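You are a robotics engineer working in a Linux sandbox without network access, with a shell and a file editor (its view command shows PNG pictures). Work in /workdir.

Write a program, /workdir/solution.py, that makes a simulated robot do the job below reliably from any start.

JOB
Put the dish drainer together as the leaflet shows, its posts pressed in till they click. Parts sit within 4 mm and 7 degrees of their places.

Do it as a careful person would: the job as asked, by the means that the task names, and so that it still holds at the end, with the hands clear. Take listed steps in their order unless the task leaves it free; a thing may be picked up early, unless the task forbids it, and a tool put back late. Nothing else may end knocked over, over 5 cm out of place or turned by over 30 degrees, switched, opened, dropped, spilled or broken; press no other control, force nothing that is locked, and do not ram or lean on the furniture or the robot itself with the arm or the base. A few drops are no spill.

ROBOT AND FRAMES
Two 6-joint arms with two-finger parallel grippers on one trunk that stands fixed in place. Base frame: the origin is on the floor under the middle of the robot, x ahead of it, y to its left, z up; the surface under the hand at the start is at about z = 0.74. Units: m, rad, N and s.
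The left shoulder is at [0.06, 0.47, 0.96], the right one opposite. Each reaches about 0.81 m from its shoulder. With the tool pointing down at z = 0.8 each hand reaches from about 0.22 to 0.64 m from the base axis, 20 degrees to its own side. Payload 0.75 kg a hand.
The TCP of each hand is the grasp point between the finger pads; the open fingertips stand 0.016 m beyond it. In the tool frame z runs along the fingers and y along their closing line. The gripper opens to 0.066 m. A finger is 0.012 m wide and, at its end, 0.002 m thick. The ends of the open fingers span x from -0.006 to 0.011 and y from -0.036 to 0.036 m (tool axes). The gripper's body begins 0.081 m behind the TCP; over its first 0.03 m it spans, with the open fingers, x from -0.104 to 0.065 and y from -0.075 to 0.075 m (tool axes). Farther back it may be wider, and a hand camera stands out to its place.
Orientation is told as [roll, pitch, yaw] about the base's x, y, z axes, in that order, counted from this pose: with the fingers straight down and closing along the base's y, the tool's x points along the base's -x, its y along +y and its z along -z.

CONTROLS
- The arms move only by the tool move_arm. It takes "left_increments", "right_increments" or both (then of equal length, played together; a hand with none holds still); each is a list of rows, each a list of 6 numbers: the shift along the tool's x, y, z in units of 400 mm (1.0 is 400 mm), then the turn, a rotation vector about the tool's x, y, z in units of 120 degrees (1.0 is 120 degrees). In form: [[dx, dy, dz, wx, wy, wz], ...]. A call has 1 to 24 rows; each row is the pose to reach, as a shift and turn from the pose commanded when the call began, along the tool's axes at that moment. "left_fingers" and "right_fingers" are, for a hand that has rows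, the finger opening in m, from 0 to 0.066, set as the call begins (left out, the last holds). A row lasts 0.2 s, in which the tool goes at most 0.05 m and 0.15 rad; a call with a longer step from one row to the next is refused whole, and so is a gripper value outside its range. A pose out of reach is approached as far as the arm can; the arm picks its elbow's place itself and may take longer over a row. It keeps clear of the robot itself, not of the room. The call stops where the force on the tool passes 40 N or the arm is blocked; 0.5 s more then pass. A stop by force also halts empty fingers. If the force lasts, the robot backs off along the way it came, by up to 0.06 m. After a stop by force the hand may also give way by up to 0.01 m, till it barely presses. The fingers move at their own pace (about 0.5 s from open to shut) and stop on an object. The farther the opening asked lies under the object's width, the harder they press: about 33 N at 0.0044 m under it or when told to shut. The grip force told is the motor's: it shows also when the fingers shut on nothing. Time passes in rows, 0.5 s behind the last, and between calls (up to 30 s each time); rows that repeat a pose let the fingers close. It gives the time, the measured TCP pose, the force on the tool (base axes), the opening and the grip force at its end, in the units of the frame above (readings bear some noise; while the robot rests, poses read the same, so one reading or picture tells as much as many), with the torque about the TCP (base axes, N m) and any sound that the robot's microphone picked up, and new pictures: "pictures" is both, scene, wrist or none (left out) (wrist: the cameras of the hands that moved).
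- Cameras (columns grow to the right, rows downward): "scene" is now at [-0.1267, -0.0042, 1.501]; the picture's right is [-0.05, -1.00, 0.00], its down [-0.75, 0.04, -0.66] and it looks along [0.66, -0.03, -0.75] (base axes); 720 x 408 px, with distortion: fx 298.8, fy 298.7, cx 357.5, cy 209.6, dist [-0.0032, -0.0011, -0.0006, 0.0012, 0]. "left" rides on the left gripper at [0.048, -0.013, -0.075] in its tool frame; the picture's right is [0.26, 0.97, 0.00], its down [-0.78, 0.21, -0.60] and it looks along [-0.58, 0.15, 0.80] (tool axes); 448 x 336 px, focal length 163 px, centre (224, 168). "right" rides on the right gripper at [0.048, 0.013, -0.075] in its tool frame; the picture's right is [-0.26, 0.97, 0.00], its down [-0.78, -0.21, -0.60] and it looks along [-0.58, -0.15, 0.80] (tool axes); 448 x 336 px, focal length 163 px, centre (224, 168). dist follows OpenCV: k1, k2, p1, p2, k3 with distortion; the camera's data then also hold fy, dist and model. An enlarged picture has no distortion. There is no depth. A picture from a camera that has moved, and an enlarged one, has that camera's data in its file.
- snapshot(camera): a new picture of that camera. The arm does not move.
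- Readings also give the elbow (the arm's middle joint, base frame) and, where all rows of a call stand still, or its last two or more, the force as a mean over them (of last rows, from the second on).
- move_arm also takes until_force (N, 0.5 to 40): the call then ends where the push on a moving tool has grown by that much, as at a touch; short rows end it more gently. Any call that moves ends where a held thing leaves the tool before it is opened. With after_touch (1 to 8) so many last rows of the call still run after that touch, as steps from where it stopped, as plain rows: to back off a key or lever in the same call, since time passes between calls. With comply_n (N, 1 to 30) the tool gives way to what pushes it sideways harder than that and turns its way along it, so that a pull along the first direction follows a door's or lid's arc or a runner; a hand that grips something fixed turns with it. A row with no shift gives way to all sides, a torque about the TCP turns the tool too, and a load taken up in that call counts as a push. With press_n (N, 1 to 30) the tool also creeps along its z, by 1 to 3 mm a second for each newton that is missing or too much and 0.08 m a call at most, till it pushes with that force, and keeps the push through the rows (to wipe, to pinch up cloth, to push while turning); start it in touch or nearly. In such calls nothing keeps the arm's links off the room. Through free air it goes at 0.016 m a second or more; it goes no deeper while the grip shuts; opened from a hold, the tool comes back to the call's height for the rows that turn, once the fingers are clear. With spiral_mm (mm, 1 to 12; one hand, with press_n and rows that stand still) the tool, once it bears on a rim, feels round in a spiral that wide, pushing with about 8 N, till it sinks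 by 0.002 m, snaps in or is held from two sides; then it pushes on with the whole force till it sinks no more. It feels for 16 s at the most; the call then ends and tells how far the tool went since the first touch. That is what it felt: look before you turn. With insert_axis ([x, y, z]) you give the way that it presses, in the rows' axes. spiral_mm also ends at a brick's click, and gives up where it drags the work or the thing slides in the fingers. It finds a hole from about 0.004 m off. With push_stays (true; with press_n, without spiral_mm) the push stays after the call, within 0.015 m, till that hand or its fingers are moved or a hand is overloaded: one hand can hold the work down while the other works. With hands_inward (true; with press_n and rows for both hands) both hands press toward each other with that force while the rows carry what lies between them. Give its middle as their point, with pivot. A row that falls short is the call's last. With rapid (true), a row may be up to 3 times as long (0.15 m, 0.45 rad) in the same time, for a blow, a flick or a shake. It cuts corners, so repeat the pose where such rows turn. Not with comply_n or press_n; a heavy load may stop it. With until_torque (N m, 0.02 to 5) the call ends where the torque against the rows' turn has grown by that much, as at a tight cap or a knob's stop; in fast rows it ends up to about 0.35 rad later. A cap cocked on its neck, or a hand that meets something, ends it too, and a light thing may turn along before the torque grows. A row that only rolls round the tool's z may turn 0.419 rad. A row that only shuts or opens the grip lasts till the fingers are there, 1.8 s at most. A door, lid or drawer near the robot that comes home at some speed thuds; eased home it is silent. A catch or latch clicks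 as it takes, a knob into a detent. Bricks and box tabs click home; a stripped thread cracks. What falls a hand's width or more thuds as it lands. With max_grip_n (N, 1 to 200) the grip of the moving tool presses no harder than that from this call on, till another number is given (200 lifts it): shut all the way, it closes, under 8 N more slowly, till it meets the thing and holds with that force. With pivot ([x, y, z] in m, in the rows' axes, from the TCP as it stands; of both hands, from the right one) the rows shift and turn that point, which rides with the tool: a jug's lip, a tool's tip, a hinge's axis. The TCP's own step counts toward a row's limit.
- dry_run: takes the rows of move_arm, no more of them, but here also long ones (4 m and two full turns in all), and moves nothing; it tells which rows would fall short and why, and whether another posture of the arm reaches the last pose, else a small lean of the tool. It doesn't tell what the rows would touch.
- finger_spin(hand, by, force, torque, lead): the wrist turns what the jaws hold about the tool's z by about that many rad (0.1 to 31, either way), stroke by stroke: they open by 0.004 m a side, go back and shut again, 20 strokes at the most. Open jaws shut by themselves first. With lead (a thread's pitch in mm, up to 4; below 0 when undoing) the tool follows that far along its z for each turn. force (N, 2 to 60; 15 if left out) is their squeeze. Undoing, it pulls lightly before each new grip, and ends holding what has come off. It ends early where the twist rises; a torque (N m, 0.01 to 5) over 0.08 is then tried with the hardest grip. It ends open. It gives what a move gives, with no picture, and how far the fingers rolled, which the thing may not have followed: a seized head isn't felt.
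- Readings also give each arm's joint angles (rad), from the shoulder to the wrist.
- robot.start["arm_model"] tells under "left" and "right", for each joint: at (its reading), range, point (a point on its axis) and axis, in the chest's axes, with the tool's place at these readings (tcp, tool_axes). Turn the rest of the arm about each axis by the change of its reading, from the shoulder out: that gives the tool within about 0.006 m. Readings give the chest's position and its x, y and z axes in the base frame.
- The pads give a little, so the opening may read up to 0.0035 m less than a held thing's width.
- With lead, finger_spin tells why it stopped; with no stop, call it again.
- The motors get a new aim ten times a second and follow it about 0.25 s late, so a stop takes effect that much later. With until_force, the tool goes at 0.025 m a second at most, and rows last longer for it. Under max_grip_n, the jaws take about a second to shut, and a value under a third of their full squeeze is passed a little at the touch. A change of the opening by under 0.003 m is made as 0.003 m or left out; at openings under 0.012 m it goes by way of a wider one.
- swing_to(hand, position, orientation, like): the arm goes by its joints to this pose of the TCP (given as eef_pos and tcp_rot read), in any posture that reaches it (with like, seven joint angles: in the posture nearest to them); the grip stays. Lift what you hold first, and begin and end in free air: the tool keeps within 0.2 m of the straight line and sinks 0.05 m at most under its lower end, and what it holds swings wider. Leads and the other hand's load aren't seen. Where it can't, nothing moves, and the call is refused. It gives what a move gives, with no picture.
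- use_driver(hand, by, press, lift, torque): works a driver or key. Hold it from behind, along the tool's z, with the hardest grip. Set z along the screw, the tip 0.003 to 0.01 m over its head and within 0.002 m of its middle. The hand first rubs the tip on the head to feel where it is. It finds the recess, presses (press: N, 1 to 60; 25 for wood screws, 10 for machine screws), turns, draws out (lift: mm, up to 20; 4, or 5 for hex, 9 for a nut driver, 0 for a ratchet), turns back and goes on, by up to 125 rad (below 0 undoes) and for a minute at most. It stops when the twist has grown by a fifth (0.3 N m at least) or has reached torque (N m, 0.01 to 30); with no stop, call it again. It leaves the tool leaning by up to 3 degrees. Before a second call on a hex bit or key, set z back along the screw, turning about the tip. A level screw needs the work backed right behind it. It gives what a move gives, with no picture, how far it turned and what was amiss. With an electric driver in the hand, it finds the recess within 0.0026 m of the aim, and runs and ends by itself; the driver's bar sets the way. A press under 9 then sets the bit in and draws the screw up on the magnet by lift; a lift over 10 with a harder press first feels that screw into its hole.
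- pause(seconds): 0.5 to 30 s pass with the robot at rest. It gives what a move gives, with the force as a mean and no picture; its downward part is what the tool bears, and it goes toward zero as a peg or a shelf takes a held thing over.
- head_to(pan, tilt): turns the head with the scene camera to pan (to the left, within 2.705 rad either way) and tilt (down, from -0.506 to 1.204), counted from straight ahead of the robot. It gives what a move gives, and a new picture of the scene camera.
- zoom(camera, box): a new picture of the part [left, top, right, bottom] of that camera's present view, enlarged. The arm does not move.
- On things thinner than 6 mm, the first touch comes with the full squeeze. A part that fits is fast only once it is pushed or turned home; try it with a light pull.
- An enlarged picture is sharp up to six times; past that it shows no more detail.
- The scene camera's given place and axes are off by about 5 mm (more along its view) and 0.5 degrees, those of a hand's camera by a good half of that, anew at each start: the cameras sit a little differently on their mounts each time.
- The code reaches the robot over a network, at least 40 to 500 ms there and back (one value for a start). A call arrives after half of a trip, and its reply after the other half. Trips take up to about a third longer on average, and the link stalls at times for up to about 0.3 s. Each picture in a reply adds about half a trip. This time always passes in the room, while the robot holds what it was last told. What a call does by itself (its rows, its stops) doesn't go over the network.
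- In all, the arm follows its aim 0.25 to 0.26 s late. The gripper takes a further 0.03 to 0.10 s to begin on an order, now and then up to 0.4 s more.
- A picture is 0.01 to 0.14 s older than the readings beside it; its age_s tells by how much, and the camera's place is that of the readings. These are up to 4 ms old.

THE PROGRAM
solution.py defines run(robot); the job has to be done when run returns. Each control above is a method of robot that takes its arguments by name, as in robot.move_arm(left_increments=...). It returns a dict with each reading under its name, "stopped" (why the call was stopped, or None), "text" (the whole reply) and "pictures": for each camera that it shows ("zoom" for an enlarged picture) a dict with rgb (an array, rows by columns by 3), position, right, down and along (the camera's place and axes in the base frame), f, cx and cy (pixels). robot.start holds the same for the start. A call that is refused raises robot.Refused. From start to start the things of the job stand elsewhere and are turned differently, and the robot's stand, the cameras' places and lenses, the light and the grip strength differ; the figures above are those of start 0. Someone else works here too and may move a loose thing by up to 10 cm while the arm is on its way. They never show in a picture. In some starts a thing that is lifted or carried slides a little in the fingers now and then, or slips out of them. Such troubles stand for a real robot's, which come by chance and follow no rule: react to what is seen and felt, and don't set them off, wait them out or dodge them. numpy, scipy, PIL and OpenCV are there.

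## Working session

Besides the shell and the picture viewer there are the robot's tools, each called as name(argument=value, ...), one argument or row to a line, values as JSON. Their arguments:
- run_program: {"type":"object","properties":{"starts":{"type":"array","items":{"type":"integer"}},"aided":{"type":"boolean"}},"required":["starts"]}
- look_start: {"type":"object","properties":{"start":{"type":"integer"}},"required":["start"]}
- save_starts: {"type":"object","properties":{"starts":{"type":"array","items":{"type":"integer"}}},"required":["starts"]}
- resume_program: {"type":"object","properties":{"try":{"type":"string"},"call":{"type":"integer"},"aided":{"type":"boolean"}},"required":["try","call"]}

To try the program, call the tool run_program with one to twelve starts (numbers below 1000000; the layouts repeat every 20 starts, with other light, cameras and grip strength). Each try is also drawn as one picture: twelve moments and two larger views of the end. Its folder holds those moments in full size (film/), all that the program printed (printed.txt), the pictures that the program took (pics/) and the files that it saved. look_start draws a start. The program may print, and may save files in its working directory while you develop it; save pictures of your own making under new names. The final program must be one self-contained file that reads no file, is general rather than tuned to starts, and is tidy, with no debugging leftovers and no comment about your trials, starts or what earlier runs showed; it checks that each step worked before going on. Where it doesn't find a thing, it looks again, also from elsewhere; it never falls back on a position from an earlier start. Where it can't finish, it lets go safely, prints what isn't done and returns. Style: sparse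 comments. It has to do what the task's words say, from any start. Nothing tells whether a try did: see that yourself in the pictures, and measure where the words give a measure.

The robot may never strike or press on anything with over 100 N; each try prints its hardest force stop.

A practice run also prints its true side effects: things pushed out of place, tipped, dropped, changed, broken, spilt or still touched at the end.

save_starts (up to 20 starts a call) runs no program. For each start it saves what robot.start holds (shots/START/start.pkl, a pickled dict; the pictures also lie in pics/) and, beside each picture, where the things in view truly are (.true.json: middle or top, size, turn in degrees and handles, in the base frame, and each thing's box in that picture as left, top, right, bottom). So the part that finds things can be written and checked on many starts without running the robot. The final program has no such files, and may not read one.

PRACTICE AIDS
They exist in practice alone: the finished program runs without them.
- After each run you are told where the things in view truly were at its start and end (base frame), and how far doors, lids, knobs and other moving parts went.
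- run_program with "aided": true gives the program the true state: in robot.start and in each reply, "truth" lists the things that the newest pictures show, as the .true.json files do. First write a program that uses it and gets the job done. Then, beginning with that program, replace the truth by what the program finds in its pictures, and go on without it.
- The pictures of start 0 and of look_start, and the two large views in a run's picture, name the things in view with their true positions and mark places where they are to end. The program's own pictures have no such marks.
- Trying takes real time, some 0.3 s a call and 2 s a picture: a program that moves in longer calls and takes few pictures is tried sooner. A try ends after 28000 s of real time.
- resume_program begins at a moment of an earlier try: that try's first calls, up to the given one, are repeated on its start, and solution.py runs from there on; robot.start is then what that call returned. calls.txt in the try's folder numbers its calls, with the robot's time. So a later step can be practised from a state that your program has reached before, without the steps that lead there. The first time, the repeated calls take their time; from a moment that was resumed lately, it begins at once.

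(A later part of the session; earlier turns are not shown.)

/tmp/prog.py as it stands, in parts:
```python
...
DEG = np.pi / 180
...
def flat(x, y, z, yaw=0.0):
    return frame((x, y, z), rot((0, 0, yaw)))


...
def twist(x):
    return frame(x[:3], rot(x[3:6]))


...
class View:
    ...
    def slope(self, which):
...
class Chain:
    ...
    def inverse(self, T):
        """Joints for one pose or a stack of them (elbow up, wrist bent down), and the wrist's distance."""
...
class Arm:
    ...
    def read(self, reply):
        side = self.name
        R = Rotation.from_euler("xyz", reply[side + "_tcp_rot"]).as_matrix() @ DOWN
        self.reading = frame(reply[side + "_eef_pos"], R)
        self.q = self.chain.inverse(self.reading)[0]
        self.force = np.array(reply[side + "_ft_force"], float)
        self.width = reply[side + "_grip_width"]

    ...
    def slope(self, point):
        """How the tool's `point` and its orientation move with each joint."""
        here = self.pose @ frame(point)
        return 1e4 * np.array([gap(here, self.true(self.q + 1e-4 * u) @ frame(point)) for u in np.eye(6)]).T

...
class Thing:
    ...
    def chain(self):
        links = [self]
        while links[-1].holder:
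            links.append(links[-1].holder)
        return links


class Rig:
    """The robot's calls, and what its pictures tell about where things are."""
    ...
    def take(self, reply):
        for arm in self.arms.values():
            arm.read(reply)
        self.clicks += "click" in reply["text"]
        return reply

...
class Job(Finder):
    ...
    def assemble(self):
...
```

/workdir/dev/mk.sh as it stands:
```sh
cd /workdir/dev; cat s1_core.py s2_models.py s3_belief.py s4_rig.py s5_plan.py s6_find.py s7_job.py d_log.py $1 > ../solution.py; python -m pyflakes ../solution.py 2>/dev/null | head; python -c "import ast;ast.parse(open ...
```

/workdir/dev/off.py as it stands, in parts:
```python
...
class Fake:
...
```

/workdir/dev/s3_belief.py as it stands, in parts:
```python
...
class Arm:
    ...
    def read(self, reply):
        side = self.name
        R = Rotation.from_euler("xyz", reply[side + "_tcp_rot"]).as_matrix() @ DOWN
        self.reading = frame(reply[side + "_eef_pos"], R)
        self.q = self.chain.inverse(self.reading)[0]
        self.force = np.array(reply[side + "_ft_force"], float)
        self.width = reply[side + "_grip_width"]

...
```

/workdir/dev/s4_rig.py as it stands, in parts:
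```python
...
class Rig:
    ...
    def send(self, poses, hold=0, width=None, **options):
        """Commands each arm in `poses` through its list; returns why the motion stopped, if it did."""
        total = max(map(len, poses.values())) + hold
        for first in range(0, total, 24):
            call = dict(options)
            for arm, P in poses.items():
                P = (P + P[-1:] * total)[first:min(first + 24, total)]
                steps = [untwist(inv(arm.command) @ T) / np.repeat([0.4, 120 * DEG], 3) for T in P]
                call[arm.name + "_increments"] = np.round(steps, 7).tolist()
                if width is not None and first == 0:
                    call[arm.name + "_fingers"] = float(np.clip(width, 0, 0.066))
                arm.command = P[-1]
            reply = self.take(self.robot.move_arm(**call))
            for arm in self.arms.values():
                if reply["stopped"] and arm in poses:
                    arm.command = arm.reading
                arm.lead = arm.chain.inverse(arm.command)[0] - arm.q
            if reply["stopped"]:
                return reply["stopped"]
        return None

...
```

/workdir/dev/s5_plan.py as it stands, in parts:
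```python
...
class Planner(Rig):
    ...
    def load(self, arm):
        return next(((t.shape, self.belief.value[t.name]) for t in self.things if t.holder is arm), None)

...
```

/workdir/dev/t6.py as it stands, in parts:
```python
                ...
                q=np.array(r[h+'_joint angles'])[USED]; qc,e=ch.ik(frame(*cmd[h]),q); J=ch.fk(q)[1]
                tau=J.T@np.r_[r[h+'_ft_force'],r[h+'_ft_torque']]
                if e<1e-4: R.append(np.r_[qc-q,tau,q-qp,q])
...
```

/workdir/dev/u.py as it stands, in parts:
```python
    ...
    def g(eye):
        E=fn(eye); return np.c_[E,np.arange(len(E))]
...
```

```bash
cd /workdir; cat dev/s7_job.py dev/d_log.py dev/off.py dev/b2.py dev/u.py
```

```text
# ---------------------------------------------------------------- the job

class Job(Finder):
    def __init__(self, robot):
        super().__init__(robot)
        self.base = self.add("base", Base())
        self.hoop_board, self.post_board = self.add("hoop board", HoopBoard()), self.add("post board", PostBoard())
        self.dish, self.cup = self.add("sponge dish", Dish()), self.add("cutlery cup", Cup())
        self.hoops = self.stock("hoop", Hoop(), [Seat(self.hoop_board, *p, 10, 26) for p in HoopBoard.HOOPS])
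        self.dividers = self.stock("divider", Divider(), [Seat(self.post_board, *p, 10, 17) for p in PostBoard.DIVIDERS])
        self.posts = self.stock("post", Post(), [Seat(self.post_board, *p, 12, 16) for p in PostBoard.POSTS])
        self.steps = [
            (self.hoops, [Seat(self.base, *p, Base.FLOOR, 18) for p in Base.HOOPS]),
            ([self.dish], [Seat(self.base, *Base.PEGS, Base.FLOOR, 12)]),
            ([self.cup], [Seat(self.base, *Base.WELL, Base.FLOOR, 14)]),
            (self.dividers, [Seat(self.cup, 0, y, 3, 77) for y in Cup.SLOTS]),
            (self.posts, [Seat(self.base, *p, 10, 14) for p in Base.POSTS])]

    def add(self, name, shape):
        thing = Thing(name, shape)
        self.belief.put(name, np.eye(4), np.zeros(6))
        self.things.append(thing)
        return thing

    def stock(self, name, shape, seats):
        parts = [self.add("%s %d" % (name, k + 1), shape) for k in range(len(seats))]
        for part, seat in zip(parts, seats):
            part.holder, part.seat = seat.host, seat
            self.belief.put(part.name, seat.pose, spread_of((0.7, 0.7, 0.3), 1.0))
        return parts

    def survey(self):
        arms = list(self.arms.values())
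        parks = [frame(np.array(self.PARK) * (1, arm.out, 1), DOWN) for arm in arms]
        self.send({arm: arm.rows(self.joint_line(arm, arm.q, arm.joints(T)[0]), False) for arm, T in zip(arms, parks)}, width=0.066)
        self.scene = View(self.take(self.robot.head_to(pan=0.0, tilt=0.95))["pictures"]["scene"])
        views = self.overview()
        for thing in (self.base, self.cup, self.post_board, self.dish, self.hoop_board):
            for view in views:
                view.pose = self.eye("scene")
            if not self.locate(thing, views):
                raise Trouble("the %s was not found" % thing.name)
        far = max(apply(self.where(self.base), self.base.shape.hull)[:, 0]) + 0.015
        y = self.where(self.base)[1, 3]
        self.keep_out = [solid([(far + d + 0.42 * z, y + s, TABLE + z) for d in (0, 0.3) for s in (-0.2, 0.35) for z in (0, 0.28)])]

    def calibrate(self, arm):
        """Learns the arm's joint offsets from pictures of the base taken in different postures."""
        self.calibrate_fingers(arm)
        for k, (yaw, lean, side) in enumerate(((0, 0, 0), (-60, 25, 0), (60, 20, -50), (0, 25, 40))):
            base = self.where(self.base)
            way = base[:3, 3] - arm.chain.shoulder
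            out = np.arctan2(way[1], way[0])
            tip = out + side * DEG * arm.out
            R = rot(lean * DEG * np.array([np.sin(tip), -np.cos(tip), 0])) @ rot((out + yaw * DEG * arm.out) * EZ) @ DOWN
            gaze = R @ unit((-0.33, 0, 1))
            height = 0.19 if k == 0 else 0.15
            T = frame(base[:3, 3] + gaze * (height + 0.05) / gaze[2] - R @ arm.mount[:3, 3], R)
            T[2, 3] = TABLE + height
            while np.isinf(arm.comfort(T)[1]) and norm(T[:2, 3] - arm.chain.shoulder[:2]) > 0.3:
                T[:2, 3] -= 0.01 * unit(T[:2, 3] - arm.chain.shoulder[:2])
            while Room(self, arm).clearance(T, 0.066) < 0.035 and T[2, 3] < 1.0:
                T = raised(T, 0.01)
            if np.isfinite(arm.comfort(T)[1]):
                self.travel(arm, T, margin=0.035)
                self.observe([self.zoom(arm.name, apply(base, self.base.shape.hull))], self.base, self.play(self.base, (0.2, 0.2, 0), 0))
        arm.calibrated = True

    def views_of(self, arm, near, wide):
        return [self.zoom(arm.name, near, 0.012), self.zoom("scene", wide)]

    def take_hold(self, arm, part, f, s):
        """Grips the part; returns False, with the hand still open, if it stands elsewhere than planned."""
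        shape, grasp = part.shape, part.shape.grasps[f]
        hold, planned = shape.turns[s] @ grasp.pose, self.where(part)
        hover = along(planned @ hold, -BACK)
        self.travel(arm, hover, 0.066 if Room(self, arm).clearance(hover, 0.066) > 0.012 else grasp.opening)
        host = part.holder if isinstance(part.holder, Thing) else None
        own = apply(planned, shape.hull)
        views = self.views_of(arm, own, np.vstack([own, apply(self.where(host), host.shape.hull)]) if host else own)
        if host and not self.observe(views[1:], host, self.play(host, (0.5, 0.5, 0), (0, 0, 0.2))):
            raise Trouble("the %s has been moved" % host.name)
        if not self.observe(views, part, self.play(part, 1, 1), self.play(part, 5, 5)):
            raise Trouble("the %s has been moved" % part.name)
        if norm(apply(self.where(part), shape.hull) - own).max() > 0.012:
            return False
        T = self.where(part) @ hold
        scale = spread_of((1, 1, 2), 1.5)
        self.straight(arm, along(T, -0.027), width=grasp.opening)
        self.creep(arm, along(T, -0.023), grasp.pad, scale)
        stopped = self.straight(arm, T, free=False)
        miss = gap(arm.pose @ frame(grasp.pad), T @ frame(grasp.pad))
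        note("  at grasp", miss[:3] / MM, miss[3:] / DEG)  # DEV
        if not stopped and norm(miss[:3]) > 1.5 * MM:
            stopped = self.creep(arm, T, grasp.pad, scale, free=False)
            miss = gap(arm.pose @ frame(grasp.pad), T @ frame(grasp.pad))
        if stopped or norm(miss[:3]) > 5 * MM:
            raise Trouble("the hand did not get to the %s" % part.name)
        self.grip(arm, 0.0, 5)
        note("  grip %.1f" % (arm.width / MM), miss[:3] / MM)  # DEV
        giver = part.holder
        self.put(part, arm.pose @ inv(hold), np.zeros(6), arm)
        self.belief.loosen(part.name, self.play(part, 1.2, 2.0, apply(hold, grasp.pad)))
        part.grasp = grasp
        if isinstance(giver, Arm):
            self.let_go(giver, part.given)
        return True

    def let_go(self, arm, grasp):
        self.grip(arm, grasp.opening, 3)
        self.straight(arm, along(arm.pose, -BACK), free=False)

    def draw_out(self, part, rise):
        arm = part.holder
        self.straight(arm, frame(rise * self.where(part)[:3, 2]) @ arm.pose, free=False)
        part.seat = None

    def seat_pose(self, seat):
        return self.where(seat.host) @ seat.pose

    def standing(self, part, seat):
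        """How far the part is off its seat: sideways at its foot, in height, and in tilt."""
        D = inv(self.seat_pose(seat)) @ self.where(part)
        ends = part.shape.hull[part.shape.hull[:, 2] < 4 * MM] if part.shape.folds < 4 else np.zeros((1, 3))
        side = min(norm((apply(D, ends) - apply(turn, ends))[:, :2]).max() for turn in part.shape.turns)
        return side, D[2, 3], tilt_of(D)

    def look_at_seat(self, part, seat, first):
        arm = part.holder
        own = apply(self.where(part), part.shape.hull)
        near = np.vstack([own, apply(self.seat_pose(seat), corners(mm(-45, -55, 15), mm(45, 55, 15)))])
        views = self.views_of(arm, near, near)
        pad = apply(inv(self.belief.value[part.name]), part.grasp.pad)
        if not self.observe(views, seat.host, self.play(seat.host, (0.5, 0.5, 0.1), (0, 0, 0.2)), self.play(seat.host, (4, 4, 0.1), (0, 0, 1.5))):
            raise Trouble("the %s has been moved" % seat.host.name)
        if not self.observe(views, part, self.play(part, 0.5, 1.0, pad), self.play(part, 4, 8, pad)):
            raise Trouble("the %s is not seen in the hand" % part.name)
        held = gap(inv(part.grasp.pose), self.belief.value[part.name])  # DEV
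        note("  standing", np.array(self.standing(part, seat)) / (MM, MM, DEG))  # DEV

    def insert(self, part, seat, turn):
        arm = part.holder

        def tool(height):
            return self.seat_pose(seat) @ frame(height * EZ) @ turn @ inv(self.belief.value[part.name])

        def report(tag):  # DEV
            note("  " + tag, np.array(self.standing(part, seat)) / (MM, MM, DEG), arm.force)  # DEV
        scale = spread_of((0.6, 0.6, 1.5), (1.0, 1.0, 0.8 if part.shape.folds < 4 else 10))
        self.travel(arm, tool(seat.depth + 0.018))
        for attempt in range(3):
            self.look_at_seat(part, seat, attempt == 0)
            foot = self.belief.value[part.name][:3, 3]
            self.straight(arm, tool(seat.depth + 0.008), 0.005)
            report("8")  # DEV
            for height in (5, 3, 2.5, 2, 2):
                self.creep(arm, tool(seat.depth + height * MM), foot, scale)
                report("c%.1f" % height)  # DEV
                if height <= 3 and self.standing(part, seat)[0] < 1.0 * MM:
                    break
            self.straight(arm, tool(seat.depth - 0.006), 0.003, free=False)
            report("in")  # DEV
            if self.standing(part, seat)[1] < seat.depth - 0.003:
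                self.straight(arm, tool(-0.003), 0.005, free=False)
                report("down")  # DEV
            self.look_at_seat(part, seat, False)
            if self.standing(part, seat)[1] < seat.depth - 0.005:
                break
            self.straight(arm, tool(seat.depth + 0.014), free=False)
        else:
            raise Trouble("the %s does not go in" % part.name)
        self.extra(part, seat)  # DEV
        grasp = part.grasp
        self.put(part, self.where(part), spread_of(1.2, 1.5), seat.host)
        part.seat = seat
        self.let_go(arm, grasp)
        own = apply(self.where(part), part.shape.hull)
        self.observe(self.views_of(arm, own, own), part, self.play(part, 1, 1), self.play(part, 4, 4))
        note("PLACED", part.name, np.array(self.standing(part, seat)) / (MM, MM, DEG))  # DEV

    def extra(self, part, seat):  # DEV
        pass  # DEV

    def gives(self, arm, part, source):
        shape = part.shape
        return [(cost, shape.grasps[f], source.holds[f, s], f, s) for cost, f, s in self.shortlist(arm, source, self.rating(arm, shape), 0.6)]

    def fetch(self, part, seat):
        """Picks the part up with the hand and grasp that suit its way to the seat."""
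        shape = part.shape
        rise = part.seat.depth + 0.012 if part.seat else 0.03
        source = Access(self, part, self.where(part), rise)
        target = Access(self, part, self.seat_pose(seat), seat.depth + 0.018)
        options = [self.direct(arm, shape, source, target) + (arm,) for arm in self.arms.values()]
        if min(o[0] for o in options) > 2.5:
            for arm in self.arms.values():
                gives = self.gives(arm, part, source)
                cost, which = self.relay(arm, shape, [g[:3] for g in gives], target)[:2]
                if np.isfinite(cost):
                    options.append((cost + 1.5, *gives[which][3:], arm))
        cost, f, s, arm = min(options, key=lambda o: o[0])
        note("FETCH", part.name, arm.name, np.array([o[0] for o in options]), "lean %.0f" % (np.arccos(-shape.grasps[f].pose[2, 2]) / DEG), shape.grasps[f].pose[:3, 3] / MM)  # DEV
        if np.isinf(cost):
            raise Trouble("no hand can bring the %s to its place" % part.name)
        self.park(self.other(arm))
        if not hasattr(arm, "calibrated"):
            return self.calibrate(arm)
        if self.take_hold(arm, part, f, s):
            self.draw_out(part, rise)

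    def deliver(self, part, seat):
        """Puts the held part into the seat, or hands it to the other hand if that does better."""
        arm, shape = part.holder, part.shape
        grasp = copy.copy(part.grasp)
        grasp.pose = inv(self.belief.value[part.name])
        mine = Access(self, part, self.seat_pose(seat), seat.depth + 0.018, [grasp])
        own = self.rating(arm, shape)[shape.grasps.index(part.grasp)]
        cost, _, s = (self.shortlist(arm, mine, np.array([own]), 1.0) or [(np.inf, 0, 0)])[0]
        if cost > 2.5 + own:
            target = Access(self, part, self.seat_pose(seat), seat.depth + 0.018)
            passed, _, meeting, f, turn = self.relay(arm, shape, [(own, grasp, grasp.pose)], target)
            note("DELIVER", cost, passed)  # DEV
            if passed + 1.5 < cost:
                taker = self.other(arm)
                self.travel(arm, meeting @ grasp.pose)
                part.given = part.grasp
                if self.take_hold(taker, part, f, turn):
                    self.park(arm)
                return
        if np.isinf(cost):
            raise Trouble("the %s cannot be brought to its place" % part.name)
        self.insert(part, seat, inv(shape.turns[s]) if False else shape.turns[s])

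    def assemble(self):
        self.survey()
        for arm in self.arms.values():
            self.calibrate(arm)
            self.park(arm)
        for parts, seats in self.steps:
            parts = sorted(parts, key=lambda p: norm(self.where(p)[:3, 3] - self.where(self.base)[:3, 3]))
            shoulders = np.array([arm.chain.shoulder for arm in self.arms.values()])
            if parts[0] in self.hoops:
                shoulders = shoulders[[norm(shoulders - self.where(self.hoop_board)[:3, 3]).argmin()]]
            seats = sorted(seats, key=lambda s: -norm(shoulders - self.seat_pose(s)[:3, 3]).min())
            for part, seat in zip(parts, seats):
                for _ in range(6):
                    if part.seat is seat:
                        break
                    (self.deliver if isinstance(part.holder, Arm) else self.fetch)(part, seat)
        for arm in self.arms.values():
            self.park(arm)


def run(robot):
    Job(robot).assemble()


import pickle,time,traceback
np.set_printoptions(precision=2,suppress=True,linewidth=200)
NOTES=[]
def note(*a):
    t=' '.join('s%.2f n%d x%.1f'%(x.support,x.count,norm(x.x/np.where(x.sigma>0,x.sigma,1))) if isinstance(x,Fit) else str(x) for x in a)
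    NOTES.append('%4d %s'%(len(LOG.log)-1 if LOG else 0,t))
    if not t.startswith(' ') and not t.startswith('FETCH') and not t.startswith('DELI') or not LOG: print(NOTES[-1])
LOG=None
class Logged:
    def __init__(s,r): s.r=r; s.start=r.start; s.Refused=r.Refused; s.log=[('start',{},r.start,None)]; s.rig=None; s.truth=r.start.get('truth')
    def __getattr__(s,name):
        def f(**k):
            st=(dict(s.rig.belief.value),{t.name:(t.holder and t.holder.name,t.known) for t in s.rig.things})
            r=getattr(s.r,name)(**k)
            if r.get('truth') and r.get('pictures'): s.truth=r['truth']
            s.log.append((name,k,r,st))
            odd=[l for l in r['text'].split('\n') if name=='move_arm' and not l.startswith(('left','right','clock','chest','head'))]
            if odd or r.get('stopped'): note(' TEXT',r.get('stopped'),odd)
            return r
        return f
    def save(s):
        pickle.dump(s.log,open('log.pkl','wb')); open('notes.txt','w').write('\n'.join(NOTES)+'\n')
def run(robot):
    global LOG
    LOG=Logged(robot); t=time.process_time()
    try:
        job=Job(LOG); LOG.rig=job; main(job)
    except Exception: note('ERROR',traceback.format_exc()[-700:])
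    finally: note('cpu %.0f calls %d'%(time.process_time()-t,len(LOG.log))); LOG.save()
def main(job): job.assemble()
# offline helpers: exec the program parts into one namespace
import pickle,glob,sys,numpy as np,cv2,time
from u import load,pics,save,tile,draw,indexed
src=''.join(open('/workdir/dev/'+f).read() for f in ('s1_core.py','s2_models.py','s3_belief.py','s4_rig.py','s5_plan.py','s6_find.py','s7_job.py','d_log.py'))
open('/tmp/prog.py','w').write(src); exec(compile(src,'/tmp/prog.py','exec'),globals())
np.set_printoptions(precision=2,suppress=True,linewidth=200)
class Fake:
    def __init__(s,start): s.start=start
def replay(L,values=None):
    """yield (i,view) with camera poses under `values`"""
    g=Rig(Fake(L[0][2])); out={}
    for i,(n,k,r,v) in enumerate(L):
        if 'left_eef_pos' in r: g.take(r)
        if values or v: g.belief.value.update(values or v)
        if 'scene' in r.get('pictures',{}): g.scene=View(r['pictures']['scene'])
        for c,p in r.get('pictures',{}).items():
            cam=k['camera'] if c=='zoom' else c
            w=g.view(cam,p); w.solids=g.robot_solids(cam); w.q={s:a.q for s,a in g.arms.items()}; w.width={s:a.width for s,a in g.arms.items()}
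            out[i if i else cam]=w
    return g,out
def gba(fits,keys,iters=4,reach=2,prior=2.):
    for it in range(iters):
        H=np.eye(len(keys))/prior**2; g=np.zeros(len(keys)); back=[]
        for f in fits:
            f.refine((reach,reach))
            As=[];Bs=[];ds=[];ws=[]
            for s in f.seen():
                A=(s.jacobian(f.x,f.sigma)*s.normal[:,:,None]).sum(1)
                T=s.place(f.x); eye=inv(T)[:3,3]; idx=s.E[:,11].astype(int)
                B=np.zeros((len(A),len(keys)))
                for j,k in enumerate(keys):
                    G[k]+=1e-4; E=s.raw(eye); G[k]-=1e-4
                    B[:,j]=((s.view.pixels(apply(T,E[idx,:3]))-s.uv)*s.normal).sum(1)/1e-4
                d,c=s.offsets(reach); As.append(A);Bs.append(B);ds.append(d);ws.append(c/(1+(d/(.4*reach))**2)**2)
            if not As: continue
            A,B,d,w=np.vstack(As),np.vstack(Bs),np.concatenate(ds),np.concatenate(ws)
            Haa=np.linalg.inv(A.T@(A*w[:,None])+np.eye(A.shape[1])); Hab=A.T@(B*w[:,None])
            back.append((f,Haa@Hab))
            H+=B.T@(B*w[:,None])-Hab.T@Haa@Hab; g+=B.T@(w*d)-Hab.T@Haa@(A.T@(w*d)-f.x/np.where(f.sigma>0,f.sigma,1))
        dz=np.linalg.solve(H,g)
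        for f,M in back: f.x=f.x-(M@dz)*f.sigma
        for k,z in zip(keys,dz): G[k]+=z
    sd=np.sqrt(np.diag(np.linalg.inv(H)))
    print(' '.join('%s=%.2f(%.2f)'%(k,G[k],s) for k,s in zip(keys,sd)),'support',np.array([f.support for f in fits]))
def multi(views,shape,T0,sig,others=(),vs=(0.7,0.25)):
    def vis(eye):
        E=indexed(shape.edges)(eye)
        return E if isinstance(shape,Hoop) else E[~hidden(eye,E[:,:3],shape.solids)]
    S=[]
    for k,v in enumerate(views):
        s=Sight(v,vis,lambda x,k=k,v=v:inv(nudged(v.pose,x[6+6*k:12+6*k]))@nudged(T0,x[:6]),placed(inv(v.pose),list(v.solids)+list(others)))
        s.raw=shape.edges; S.append(s)
    f=Fit(S,np.r_[sig,np.concatenate([spread_of(*vs) if v.camera!='scene' else spread_of(.5,.05) for v in views])])
    f.T=lambda: nudged(T0,f.x[:6])
    return f
def tp(t): return flat(*t['centre'][:2],t['foot_top_z'][0],t['yaw']*DEG)
# offline planner check from true layouts
from off import *
import json
import off
def setup(n):
    st=pickle.load(open(f'/workdir/shots/{n}/start.pkl','rb')); j=Job(Fake(st))
    tr={}
    for f in glob.glob(f'/workdir/shots/{n}/pics/*.true.json'):
        d=json.load(open(f)); d=d if isinstance(d,list) else d.get('things',d.get('truth'))
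        for t in d: tr[(t['name'],tuple(t['centre']))]=t
    N=lambda s:[t for t in tr.values() if s in t['name']]
    z=np.zeros(6)
    j.put(j.base,tp(N('drainer')[0]),z); j.put(j.cup,tp(N('cutlery')[0]),z); j.put(j.dish,tp(N('sponge')[0]),z)
    h=N('plate hoop'); c=np.mean([t['centre'] for t in h],0); j.put(j.hoop_board,flat(c[0],c[1],.74,h[0]['yaw']*DEG),z)
    d=N('divider'); c=np.mean([t['centre'] for t in d],0); j.put(j.post_board,flat(c[0],c[1],.74,d[0]['yaw']*DEG)@frame(mm(88,47,0)),z)
    for t in j.things: t.known=True
    for a in j.arms.values(): a.q=a.joints(frame(np.array(j.PARK)*(1,a.out,1),DOWN))[0]
    far = max(apply(j.where(j.base), j.base.shape.hull)[:, 0]) + 0.015; y = j.where(j.base)[1, 3]
    j.keep_out = [solid([(far + d + 0.42 * z, y + s, TABLE + z) for d in (0, 0.3) for s in (-0.2, 0.35) for z in (0, 0.28)])]
    return j
out=[]
def lean(g): return np.arccos(-g.pose[2,2])/DEG
class J(Job):
    def survey(s): pass
    def calibrate(s,a): a.calibrated=True
    def follow(s,arm,path,**k):
        arm.q=path[-1]
        if k.get('width') is not None: arm.width=k['width']
    def take_hold(s,arm,part,f,k):
        g=part.shape.grasps[f]; hold=part.shape.turns[k]@g.pose; T=s.where(part)@hold
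        s.travel(arm,along(T,-BACK),g.opening); arm.q=arm.joints(T)[0]; arm.width=g.width
        giver=part.holder; s.put(part,s.where(part),np.zeros(6),arm); part.grasp=g
        out.append(('>' if isinstance(giver,Arm) else ' '+part.name[0]+':')+arm.name[0].upper()+'%.0f'%lean(g)+('w' if g.width<.004 and part in(s.cup,s.dish) else ''))
        if isinstance(giver,Arm): s.let_go(giver,part.given)
        return True
    def grip(s,arm,w,rows=0): arm.width=w
    def insert(s,part,seat,turn):
        arm=part.holder; tool=lambda h:s.seat_pose(seat)@frame(h*EZ)@turn@inv(s.belief.value[part.name])
        s.travel(arm,tool(seat.depth+.018)); arm.q=arm.joints(tool(0))[0]
        s.put(part,s.where(part),np.zeros(6),seat.host); part.seat=seat; s.let_go(arm,part.grasp)
def quiet(*a): NOTES.append(' '.join(map(str,a)))
off.note=quiet
if __name__=='__main__':
  for n in map(int,sys.argv[1:]):
    j=setup(n); j.__class__=J; out.clear(); t=time.time()
    try: j.assemble()
    except Trouble as e: out.append(' !!'+str(e))
    print(n,''.join(out),'%.0fs'%(time.time()-t),flush=True)
  if len(sys.argv)==2: print('\n'.join(NOTES))
import pickle,numpy as np,cv2,sys
from x_lib import *
np.set_printoptions(precision=4,suppress=True,linewidth=200)
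def load(run): 
    import glob
    return pickle.load(open(glob.glob(f'/workdir/runs/{run}*/log.pkl')[0],'rb'))
def pics(L): return [(i,n,c,p) for i,(n,k,r,_) in enumerate(L) for c,p in r.get('pictures',{}).items()]
def bp(p,uv,z):
    uv=np.atleast_2d(uv).astype(float)
    d=p['along']+np.outer((uv[:,0]-p['cx'])/p['f'],p['right'])+np.outer((uv[:,1]-p['cy'])/p['f'],p['down'])
    return p['position']+d*((z-p['position'][2])/d[:,2])[:,None]
def save(name,im): cv2.imwrite(f'/workdir/pics/{name}.png',np.ascontiguousarray(im[:,:,::-1]) if im.ndim==3 else im)
def tile(ims,nc,size=None):
    if size: ims=[cv2.resize(i,size,interpolation=cv2.INTER_AREA) for i in ims]
    H=max(i.shape[0] for i in ims);W=max(i.shape[1] for i in ims)
    ims=[np.pad(i,((0,H-i.shape[0]),(0,W-i.shape[1]),(0,0))) for i in ims]
    while len(ims)%nc: ims.append(ims[0]*0)
    return np.vstack([np.hstack(ims[i:i+nc]) for i in range(0,len(ims),nc)])
from s1_core import *
def draw(sights,x=None,s=2,gain=None,crop=None):
    sights=sights if isinstance(sights,list) else [sights]
    v=sights[0].view
    im=v.rgb.astype(float); 
    im=255*(im/np.percentile(im,99.5)).clip(0,1)**0.65
    im=cv2.resize(im.astype(np.uint8),None,fx=s,fy=s,interpolation=cv2.INTER_CUBIC)
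    for q in sights:
        if x is not None: 
            if not q.prepare(x): continue
        d,c=q.offsets(1.5)
        for uv,dd,cc in zip(q.uv,d,c):
            col=(0,255,0) if cc>0.4 and abs(dd)<1.2 else (255,0,0)
            cv2.circle(im,(int(round(((uv[0]+.5)*s-.5)*4)),int(round(((uv[1]+.5)*s-.5)*4))),4,col,-1,cv2.LINE_AA,2)
    return im
def fingers(w):
    return [solid(np.vstack([corners((-.008,s*(w/2-.002),.019),(.013,s*(w/2+.005),.018)),corners((-.016,s*(w/2-.002),-.06),(.024,s*(w/2+.045),-.059))])) for s in(1,-1)]
def indexed(fn):
    def g(eye):
        E=fn(eye); return np.c_[E,np.arange(len(E))]
    return g
def geom_ba(fits,efn,G,keys,iters=4,reach=2,prior=.002):
    """fits: Fit objects whose sights use efn(eye,G)."""
    for it in range(iters):
        H=np.eye(len(keys))/prior**2; g=np.zeros(len(keys))
        for f in fits:
            f.refine((reach,reach))
            As=[];Bs=[];ds=[];ws=[]
            for s in f.seen():
                A=(s.jacobian(f.x,f.sigma)*s.normal[:,:,None]).sum(1)
                T=s.place(f.x); eye=inv(T)[:3,3]; idx=s.E[:,11].astype(int)
                B=np.zeros((len(A),len(keys)))
                for j,k in enumerate(keys):
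                    G[k]+=1e-7; E=s.edges(eye); G[k]-=1e-7
                    B[:,j]=((s.view.pixels(apply(T,E[idx,:3]))-s.uv)*s.normal).sum(1)/1e-7
                d,c=s.offsets(reach); As.append(A);Bs.append(B);ds.append(d);ws.append(c/(1+(d/(.4*reach))**2)**2)
            if not As: continue
            A,B,d,w=np.vstack(As),np.vstack(Bs),np.concatenate(ds),np.concatenate(ws)
            Haa=np.linalg.inv(A.T@(A*w[:,None])+np.eye(A.shape[1])); Hab=A.T@(B*w[:,None])
            H+=B.T@(B*w[:,None])-Hab.T@Haa@Hab; g+=B.T@(w*d)-Hab.T@Haa@(A.T@(w*d)-f.x/np.where(f.sigma>0,f.sigma,1))
        dz=np.linalg.solve(H,g)
        for k,z in zip(keys,dz): G[k]+=z
    sd=np.sqrt(np.diag(np.linalg.inv(H)))
    print(' '.join('%s=%.2f(%.2f)'%(k,G[k]*1000,s*1000) for k,s in zip(keys,sd)),'support %.2f'%np.mean([f.support for f in fits]))
```

View /workdir/start0/pics/000_scene.png

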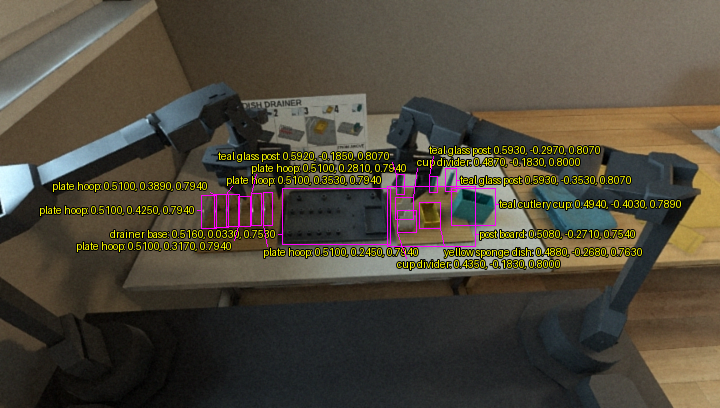

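```bash
cd /workdir; cat > dev/x1.py <<'EOF'

def main(job):
    job.steps=[(job.steps[0][0],job.steps[0][1][:2])]+job.steps[1:3]
    job.assemble()
EOF
sh dev/mk.sh x1.py; ls runs
```

```text
002_start1
003_start3
004_start3
005_start14
005_start2
006_start10
007_start14
008_start14
```

run_program(
  starts=[14],
  aided=true,
)

```text
start 14: the program ran to its end; ended at 270 s after 146 calls; force stops 0; side effects: none; picture: runs/009_start14/film.png
truly, at the start (base frame, m): drainer base middle [0.43, 0.015, 0.753], turned -90.0 degrees; plate hoop middle [0.393, 0.427, 0.794], turned -97.0 degrees; plate hoop middle [0.389, 0.391, 0.794], turned -97.0 degrees; plate hoop middle [0.384, 0.355, 0.794], turned -97.0 degrees; plate hoop middle [0.38, 0.319, 0.794], turned -97.0 degrees; plate hoop middle [0.376, 0.284, 0.794], turned -97.0 degrees; plate hoop middle [0.371, 0.248, 0.794], turned -97.0 degrees; teal cutlery cup middle [0.324, -0.407, 0.79], turned -102.0 degrees; cup divider middle [0.399, -0.217, 0.8], turned -89.0 degrees; cup divider middle [0.347, -0.218, 0.8], turned -89.0 degrees; yellow sponge dish middle [0.43, -0.308, 0.763], turned 8.0 degrees; teal glass post middle [0.504, -0.218, 0.807], turned -89.0 degrees; teal glass post middle [0.505, -0.274, 0.807], turned -89.0 degrees; teal glass post middle [0.506, -0.33, 0.807], turned -89.0 degrees; teal glass post middle [0.507, -0.386, 0.807], turned -89.0 degrees; hoop board middle [0.382, 0.337, 0.758], turned -97.0 degrees
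truly, at the end (base frame, m): drainer base middle [0.429, 0.013, 0.753], turned -90.0 degrees; plate hoop middle [0.392, 0.427, 0.794], turned -97.0 degrees; plate hoop middle [0.388, 0.391, 0.794], turned -97.0 degrees; plate hoop middle [0.383, 0.355, 0.794], turned -97.0 degrees; plate hoop middle [0.379, 0.32, 0.794], turned -97.0 degrees; plate hoop middle [0.397, 0.156, 0.792], turned 90.0 degrees; plate hoop middle [0.397, 0.126, 0.792], turned -90.0 degrees; teal cutlery cup middle [0.397, -0.11, 0.788], turned -90.0 degrees; cup divider middle [0.399, -0.217, 0.8], turned -89.0 degrees; cup divider middle [0.347, -0.218, 0.8], turned -89.0 degrees; yellow sponge dish middle [0.397, -0.043, 0.761], turned 90.0 degrees; teal glass post middle [0.504, -0.218, 0.807], turned -89.0 degrees; teal glass post middle [0.505, -0.274, 0.807], turned -89.0 degrees; teal glass post middle [0.506, -0.33, 0.807], turned -89.0 degrees; teal glass post middle [0.507, -0.386, 0.807], turned -89.0 degrees; folded teal t-shirt middle [0.405, -0.755, 0.771], turned -89.0 degrees
  59 PLACED hoop 1 [ 1.33 -2.3   0.68]
  83 PLACED hoop 2 [ 0.23 -1.27  0.2 ]
 120 PLACED sponge dish [0.87 0.32 0.25]
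 144 PLACED cutlery cup [0.72 0.27 0.21]
 146 cpu 35 calls 147
```

```bash
cd /workdir; cat runs/009_start14/notes.txt | cut -c1-220 | sed -n 30,200p
```

```text
   9   cand hoop board 0.34 [0.38 0.35 0.74] 83 s0.74 n1055 x3.8
   9   cand hoop board 0.33 [0.38 0.31 0.74] 83 s0.60 n1032 x1.6
   9   cand hoop board 0.31 [ 0.41 -0.29  0.74] 170 s0.23 n882 x1.7
   9   cand hoop board 0.31 [0.38 0.31 0.74] 83 s0.60 n1032 x3.6
   9   cand hoop board 0.30 [0.38 0.31 0.74] 83 s0.60 n1032 x3.4
  10   see hoop board ['scene'] 0 s0.70 n351 x1.3
  11   fingers left s0.99 n66 x0.9
  11   route left h 0.74 short 0.0
  13   see base ['left'] 0 s0.89 n484 x2.3
  13   route left h 0.74 short 0.0
  15   see base ['left'] 0 s0.82 n439 x1.4
  15   route left h 0.74 short 0.0
  18   see base ['left'] 0 s0.90 n477 x1.4
  18   route left h 0.74 short 0.0
  20   see base ['left'] 0 s0.83 n448 x1.2
  20   route left h 0.74 short 0.0
  22   fingers right s0.99 n66 x1.0
  22   route right h 0.74 short 0.0
  24   see base ['right'] 0 s0.88 n506 x1.3
  24   route right h 0.74 short 0.0
  26   see base ['right'] 0 s0.79 n467 x1.5
  26   route right h 0.74 short 0.0
  29   see base ['right'] 0 s0.91 n490 x0.7
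  29   route right h 0.74 short 0.0
  31   see base ['right'] 0 s0.86 n441 x1.0
  31   route right h 0.74 short 0.0
  32 FETCH hoop 1 left [0.06  inf] lean 12 [ 0.   -2.1  89.54]
  32   route left h 0.74 short 0.0
  36   see hoop board ['scene'] 0 s0.76 n304 x0.8
  36   see hoop 1 ['left', 'scene'] 0 s0.71 n248 x1.1
  39   at grasp [-0.11  1.61 -0.  ] [ 0.08 -0.01 -0.06]
  41   grip 3.0 [ 3.41 -1.08  1.35]
  42   route left h 0.81 short 0.0
  45   see base ['left', 'scene'] 0 s0.86 n742 x1.6
  45   see hoop 1 ['left', 'scene'] 0 s0.67 n169 x2.8
  45   standing [ 8.96 35.9   3.39]
  46   8 [ 0.88 27.99  0.15] [-4.6  5.  -1.9]
  47   c5.0 [ 2.14 23.52  0.54] [-3.8  3.1 -0.6]
  48   c3.0 [ 3.48 21.11  0.41] [-2.7  1.8  0. ]
  49   c2.5 [ 1.14 19.7   0.57] [-2.9  3.6 -0.8]
  50   c2.0 [ 1.04 19.27  0.8 ] [-4.6  5.4 -1. ]
  51   c2.0 [ 1.27 20.48  0.74] [-3.6  3.6 -0.2]
  52   in [ 1.62 10.91  0.38] [ 4.4 -3.7 -0.2]
  53   down [ 2.79 -3.73  0.41] [-2.5  2.8  4.8]
  55   see base ['left', 'scene'] 0 s0.86 n600 x1.2
  55   see hoop 1 ['left', 'scene'] 0 s0.76 n123 x2.3
  55   standing [ 1.16 -3.93  1.79]
  59   see hoop 1 ['left', 'scene'] 0 s0.75 n259 x2.1
  59 PLACED hoop 1 [ 1.33 -2.3   0.68]
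  59 FETCH hoop 2 left [0.21  inf] lean 17 [ 0.94 -2.1  89.44]
  59   route left h 0.87 short 0.0
  62   see hoop board ['scene'] 0 s0.75 n305 x1.8
  62   see hoop 2 ['left', 'scene'] 0 s0.76 n250 x0.6
  65   at grasp [-0.08 -1.5  -1.72] [ 0.01  0.12 -0.18]
  67   grip 3.0 [1.47 0.37 0.92]
  68   route left h 0.83 short 0.0
  72   see base ['left', 'scene'] 0 s0.77 n545 x1.2
  72   see hoop 2 ['left', 'scene'] 0 s0.80 n165 x0.8
  72   standing [ 2.27 36.22  0.1 ]
  73   8 [ 1.21 25.22  0.32] [1.3 0.3 0.9]
  74   c5.0 [ 0.98 23.32  0.33] [0.3 0.2 1.8]
  75   c3.0 [ 0.62 20.57  0.11] [-0.6 -0.6  1.8]
  76   in [ 1.03 11.76  0.14] [0.4 1.1 1.1]
  77   down [ 1.35 -1.36  0.07] [1.2 0.4 3.6]
  79   see base ['left', 'scene'] 0 s0.76 n441 x0.9
  79   see hoop 2 ['left', 'scene'] 0 s0.83 n128 x0.8
  79   standing [ 1.63 -1.49  0.47]
  83   see hoop 2 ['left', 'scene'] 0 s0.79 n249 x1.1
  83 PLACED hoop 2 [ 0.23 -1.27  0.2 ]
  83 FETCH sponge dish right [ inf 0.44] lean 12 [-1.48 40.5  26.47]
  83   route left h 0.74 short 0.0
  84   route right h 0.74 short 0.0
  87   see sponge dish ['right', 'scene'] 0 s0.86 n458 x1.5
  90   at grasp [ 2.28 -1.26  0.13] [-0.46 -0.23 -0.08]
  92   grip 1.9 [-1.17 -2.12 -0.13]
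  93   route right h 0.89 short 0.0
  97   see base ['right', 'scene'] 0 s0.82 n455 x1.2
  97   see sponge dish ['right', 'scene'] 0 s0.81 n369 x1.7
  97   standing [ 1.76 29.3   1.07]
  98   8 [ 0.73 20.36  0.12] [1.7 0.4 1.6]
  99   c5.0 [ 2.26 14.94  0.45] [-0.5 -0.5 -0.2]
 100   c3.0 [ 0.65 14.63  0.06] [1.3 0.6 1. ]
 101   in [ 1.71 10.17  0.54] [-5.1 -6.1  3.9]
 103   see base ['right', 'scene'] 0 s0.82 n459 x1.1
 103   see sponge dish ['right', 'scene'] 0 s0.73 n406 x1.4
 103   standing [ 1.13 10.8   0.6 ]
 106   see base ['right', 'scene'] 0 s0.80 n435 x4.4
 106   see sponge dish ['right', 'scene'] 0 s0.76 n367 x1.2
 106   standing [ 3.98 14.74  1.33]
 107   8 [ 1.52 19.18  0.31] [-2.6 -2.5 -1.2]
 108   c5.0 [ 1.65 18.06  0.52] [ 2.8  2.9 -0.9]
 109   c3.0 [ 1.45 15.79  0.29] [ 3.3  3.8 -0.2]
 110   c2.5 [ 1.1  13.38  0.47] [3.2 4.  0. ]
 111   c2.0 [ 1.07 13.15  0.57] [ 1.   1.1 -1.2]
 112   c2.0 [ 0.86 11.71  0.77] [ 3.1  2.7 -1.9]
 113   in [1.66 7.11 0.42] [-3.9 -5.5  0.4]
 114   down [0.58 0.45 0.19] [-5.2 -6.3  5.5]
 116   see base ['right', 'scene'] 0 s0.83 n472 x1.0
 116   see sponge dish ['right', 'scene'] 0 s0.76 n394 x0.9
 116   standing [1.09 0.57 0.53]
 120   see sponge dish ['right', 'scene'] 0 s0.74 n437 x0.6
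 120 PLACED sponge dish [0.87 0.32 0.25]
 120 FETCH cutlery cup right [inf  0.] lean 0 [ 0. -3. 66.]
 120   route right h 0.87 short 0.0
 124   see cutlery cup ['right', 'scene'] 0 s0.92 n475 x4.1
 127   at grasp [-1.88 -1.22  0.09] [ 0.1 -0.1 -0.3]
 129   grip 55.4 [1.95 1.   1.05]
 130   route right h 0.87 short 0.0
 133   see base ['right', 'scene'] 0 s0.89 n362 x1.5
 133   see cutlery cup ['right', 'scene'] 0 s0.84 n324 x2.2
 133   standing [ 6.75 33.41  1.78]
 134   8 [ 2.59 20.55  0.25] [-4.2 -4.2 -1.7]
 135   c5.0 [ 1.4  19.12  0.59] [-3.8 -5.8 -0.6]
 136   c3.0 [ 0.84 18.05  0.44] [-3.2 -3.3  0.7]
 137   in [1.59 6.42 0.38] [1.5 1.9 0.3]
 138   down [1.99 0.76 0.48] [-3.5 -3.4  3.9]
 140   see base ['right', 'scene'] 0 s0.89 n306 x0.9
 140   see cutlery cup ['right', 'scene'] 0 s0.88 n295 x1.3
 140   standing [0.74 0.91 0.81]
 144   see cutlery cup ['right', 'scene'] 0 s0.87 n413 x1.6
 144 PLACED cutlery cup [0.72 0.27 0.21]
 144   route right h 0.74 short 0.0
 146 cpu 35 calls 147
```

View /workdir/runs/009_start14/film.png

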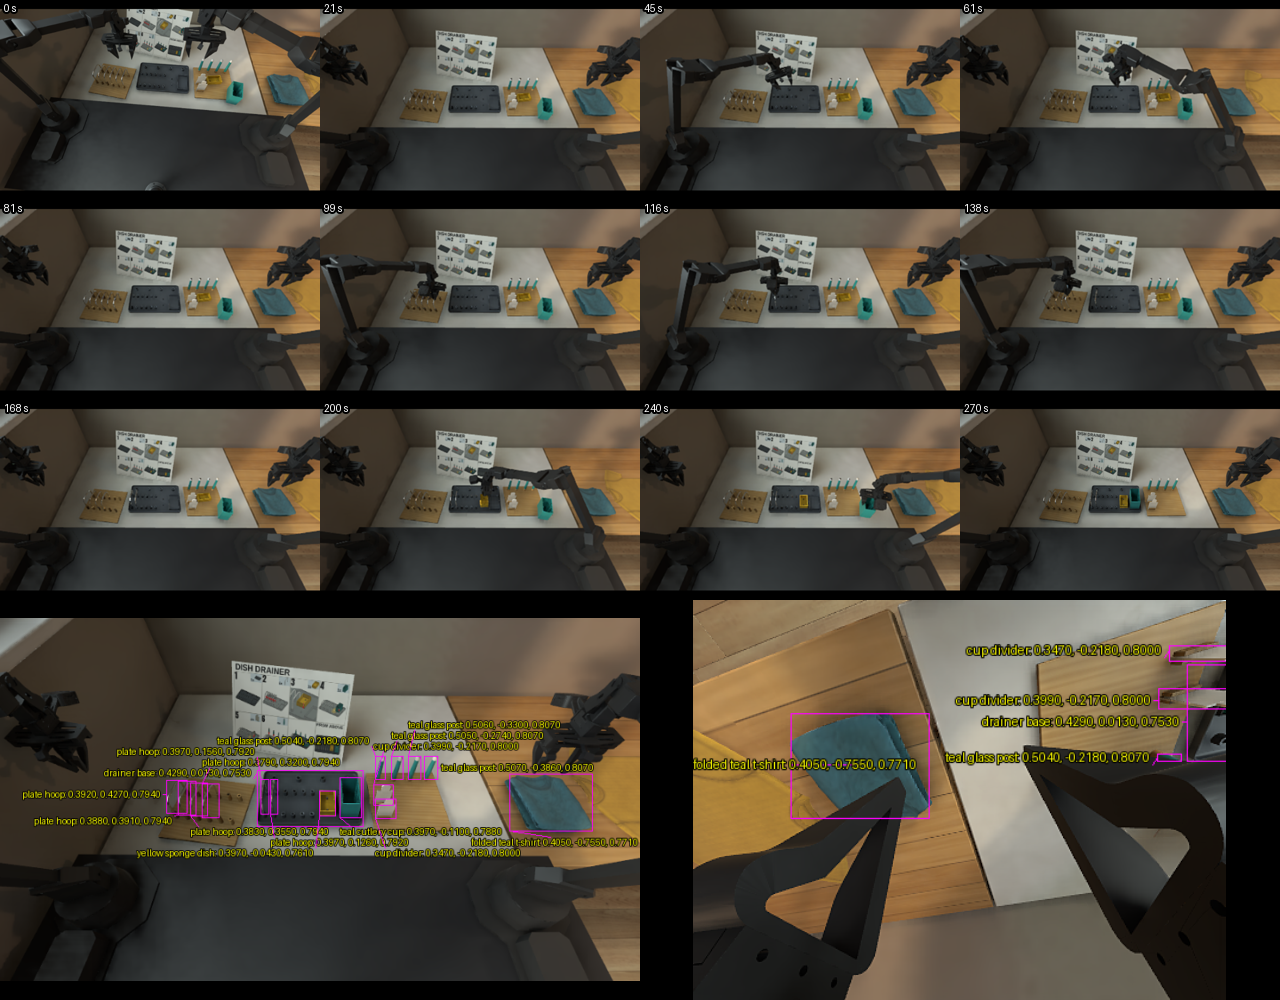

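```bash
cd /workdir/dev; cat > c1.py <<'EOF'
from off import *
L=load(sys.argv[1]); g=Rig(Fake(L[0][2]))
D={s:[] for s in g.arms}
for n,k,r,v in L[1:]:
    if 'left_eef_pos' in r: g.take(r)
    if n!='move_arm': continue
    for s,a in g.arms.items():
        if s+'_increments' in k:
            x=np.array(k[s+'_increments'][-1])*np.repeat([.4,120*DEG],3)
            a.command=a.command@twist(x) if not r['stopped'] else a.reading
            lead=a.chain.inverse(a.command)[0]-a.q
            J=a.slope(np.zeros(3)); W=np.r_[r[s+'_ft_force'],r[s+'_ft_torque']]
            D[s].append(np.r_[lead,-J.T@W])
import matplotlib; matplotlib.use('Agg'); import matplotlib.pyplot as plt
f,ax=plt.subplots(2,3,figsize=(11,6))
for s in D:
    A=np.array(D[s])
    for j in range(6):
        ax.flat[j].plot(A[:,j]*1e3,A[:,6+j],'.'); print(s,j,np.polyfit(A[:,j],A[:,6+j],1))
plt.savefig('/workdir/pics/stiff.png',dpi=70)
print(L[53][2]['text'])
EOF
python c1.py 009
```

```text
Traceback (most recent call last):
  File "/workdir/dev/c1.py", line 14, in <module>
    import matplotlib; matplotlib.use('Agg'); import matplotlib.pyplot as plt
    ^^^^^^^^^^^^^^^^^
ModuleNotFoundError: No module named 'matplotlib'
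```

```bash
cd /workdir/dev; python - <<'EOF'
s=open('c1.py').read()
s=s[:s.index('import matplotlib')]+'''for s in D:
    A=np.array(D[s])
    for j in range(6):
        p=np.polyfit(A[:,j],A[:,6+j],1); print(s,j,p,'res %.3f'%np.std(A[:,6+j]-np.polyval(p,A[:,j])),'range %.1f'%(1e3*np.ptp(A[:,j])))
print(L[53][2]['text']); print(L[53][2].keys())
'''
open('c1.py','w').write(s)
EOF
python c1.py 009
```

```text
left 0 [-12.16   0.03] res 0.270 range 13.1
left 1 [15.86  0.04] res 0.698 range 48.3
left 2 [80.07 -0.17] res 0.977 range 26.8
left 3 [6.02 0.04] res 0.102 range 27.5
left 4 [17.18 -0.09] res 0.673 range 27.4
left 5 [ 0.2 -0. ] res 0.022 range 22.4
right 0 [11.06  0.04] res 0.302 range 21.4
right 1 [15.18  0.11] res 0.696 range 50.7
right 2 [96.7  -0.34] res 0.987 range 29.7
right 3 [3.29 0.06] res 0.100 range 42.2
right 4 [24.07  0.  ] res 0.781 range 28.0
right 5 [-0.11  0.  ] res 0.027 range 38.6
clock: 118.1
left_eef_pos: [0.3942, 0.135, 0.8325]
left_tcp_rot: [-0.111, -0.248, -3.11]
left_ft_force: [-2.5, 2.8, 4.8]
left_ft_torque: [0.13, 0.05, 0.02]
left_grip_width: 0.0027
left_grasp_force: 24.6
left_joint angles: [0.749, 0.742, 0.0, 1.227, 0.093, 1.429, -2.402]
left_elbow: [0.241, 0.3021, 1.141]
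right_eef_pos: [0.3127, -0.5517, 1.0197]
right_tcp_rot: [0.04, 0.014, 0.021]
right_ft_force: [1.0, -0.9, 0.4]
right_ft_torque: [-0.02, -0.02, 0.0]
right_grip_width: 0.0659
right_grasp_force: 0.1
right_joint angles: [-0.337, -0.279, 0.0, 2.002, 0.033, 1.445, -0.361]
right_elbow: [0.0361, -0.4621, 1.2651]
left joints allow a turn about the tool's z of: [0.524, -5.411]
chest position: [-0.0001, 0.0, 0.9602]
chest axes: [[1.0, 0.0, 0.0001], [0.0, 1.0, 0.0], [-0.0001, 0.0, 1.0]]
head pan, tilt: [0.002, 0.949]
dict_keys(['stopped', 'text', 'clock', 'left_eef_pos', 'left_tcp_rot', 'left_ft_force', 'left_ft_torque', 'left_grip_width', 'left_grasp_force', 'left_joint angles', 'left_elbow', 'right_eef_pos', 'right_tcp_rot', 'right_ft_force', 'right_ft_torque', 'right_grip_width', 'right_grasp_force', 'right_joint angles', 'right_elbow', "left joints allow a turn about the tool's z of", 'chest position', 'chest axes', 'head pan, tilt', 'truth', 'pictures'])
```

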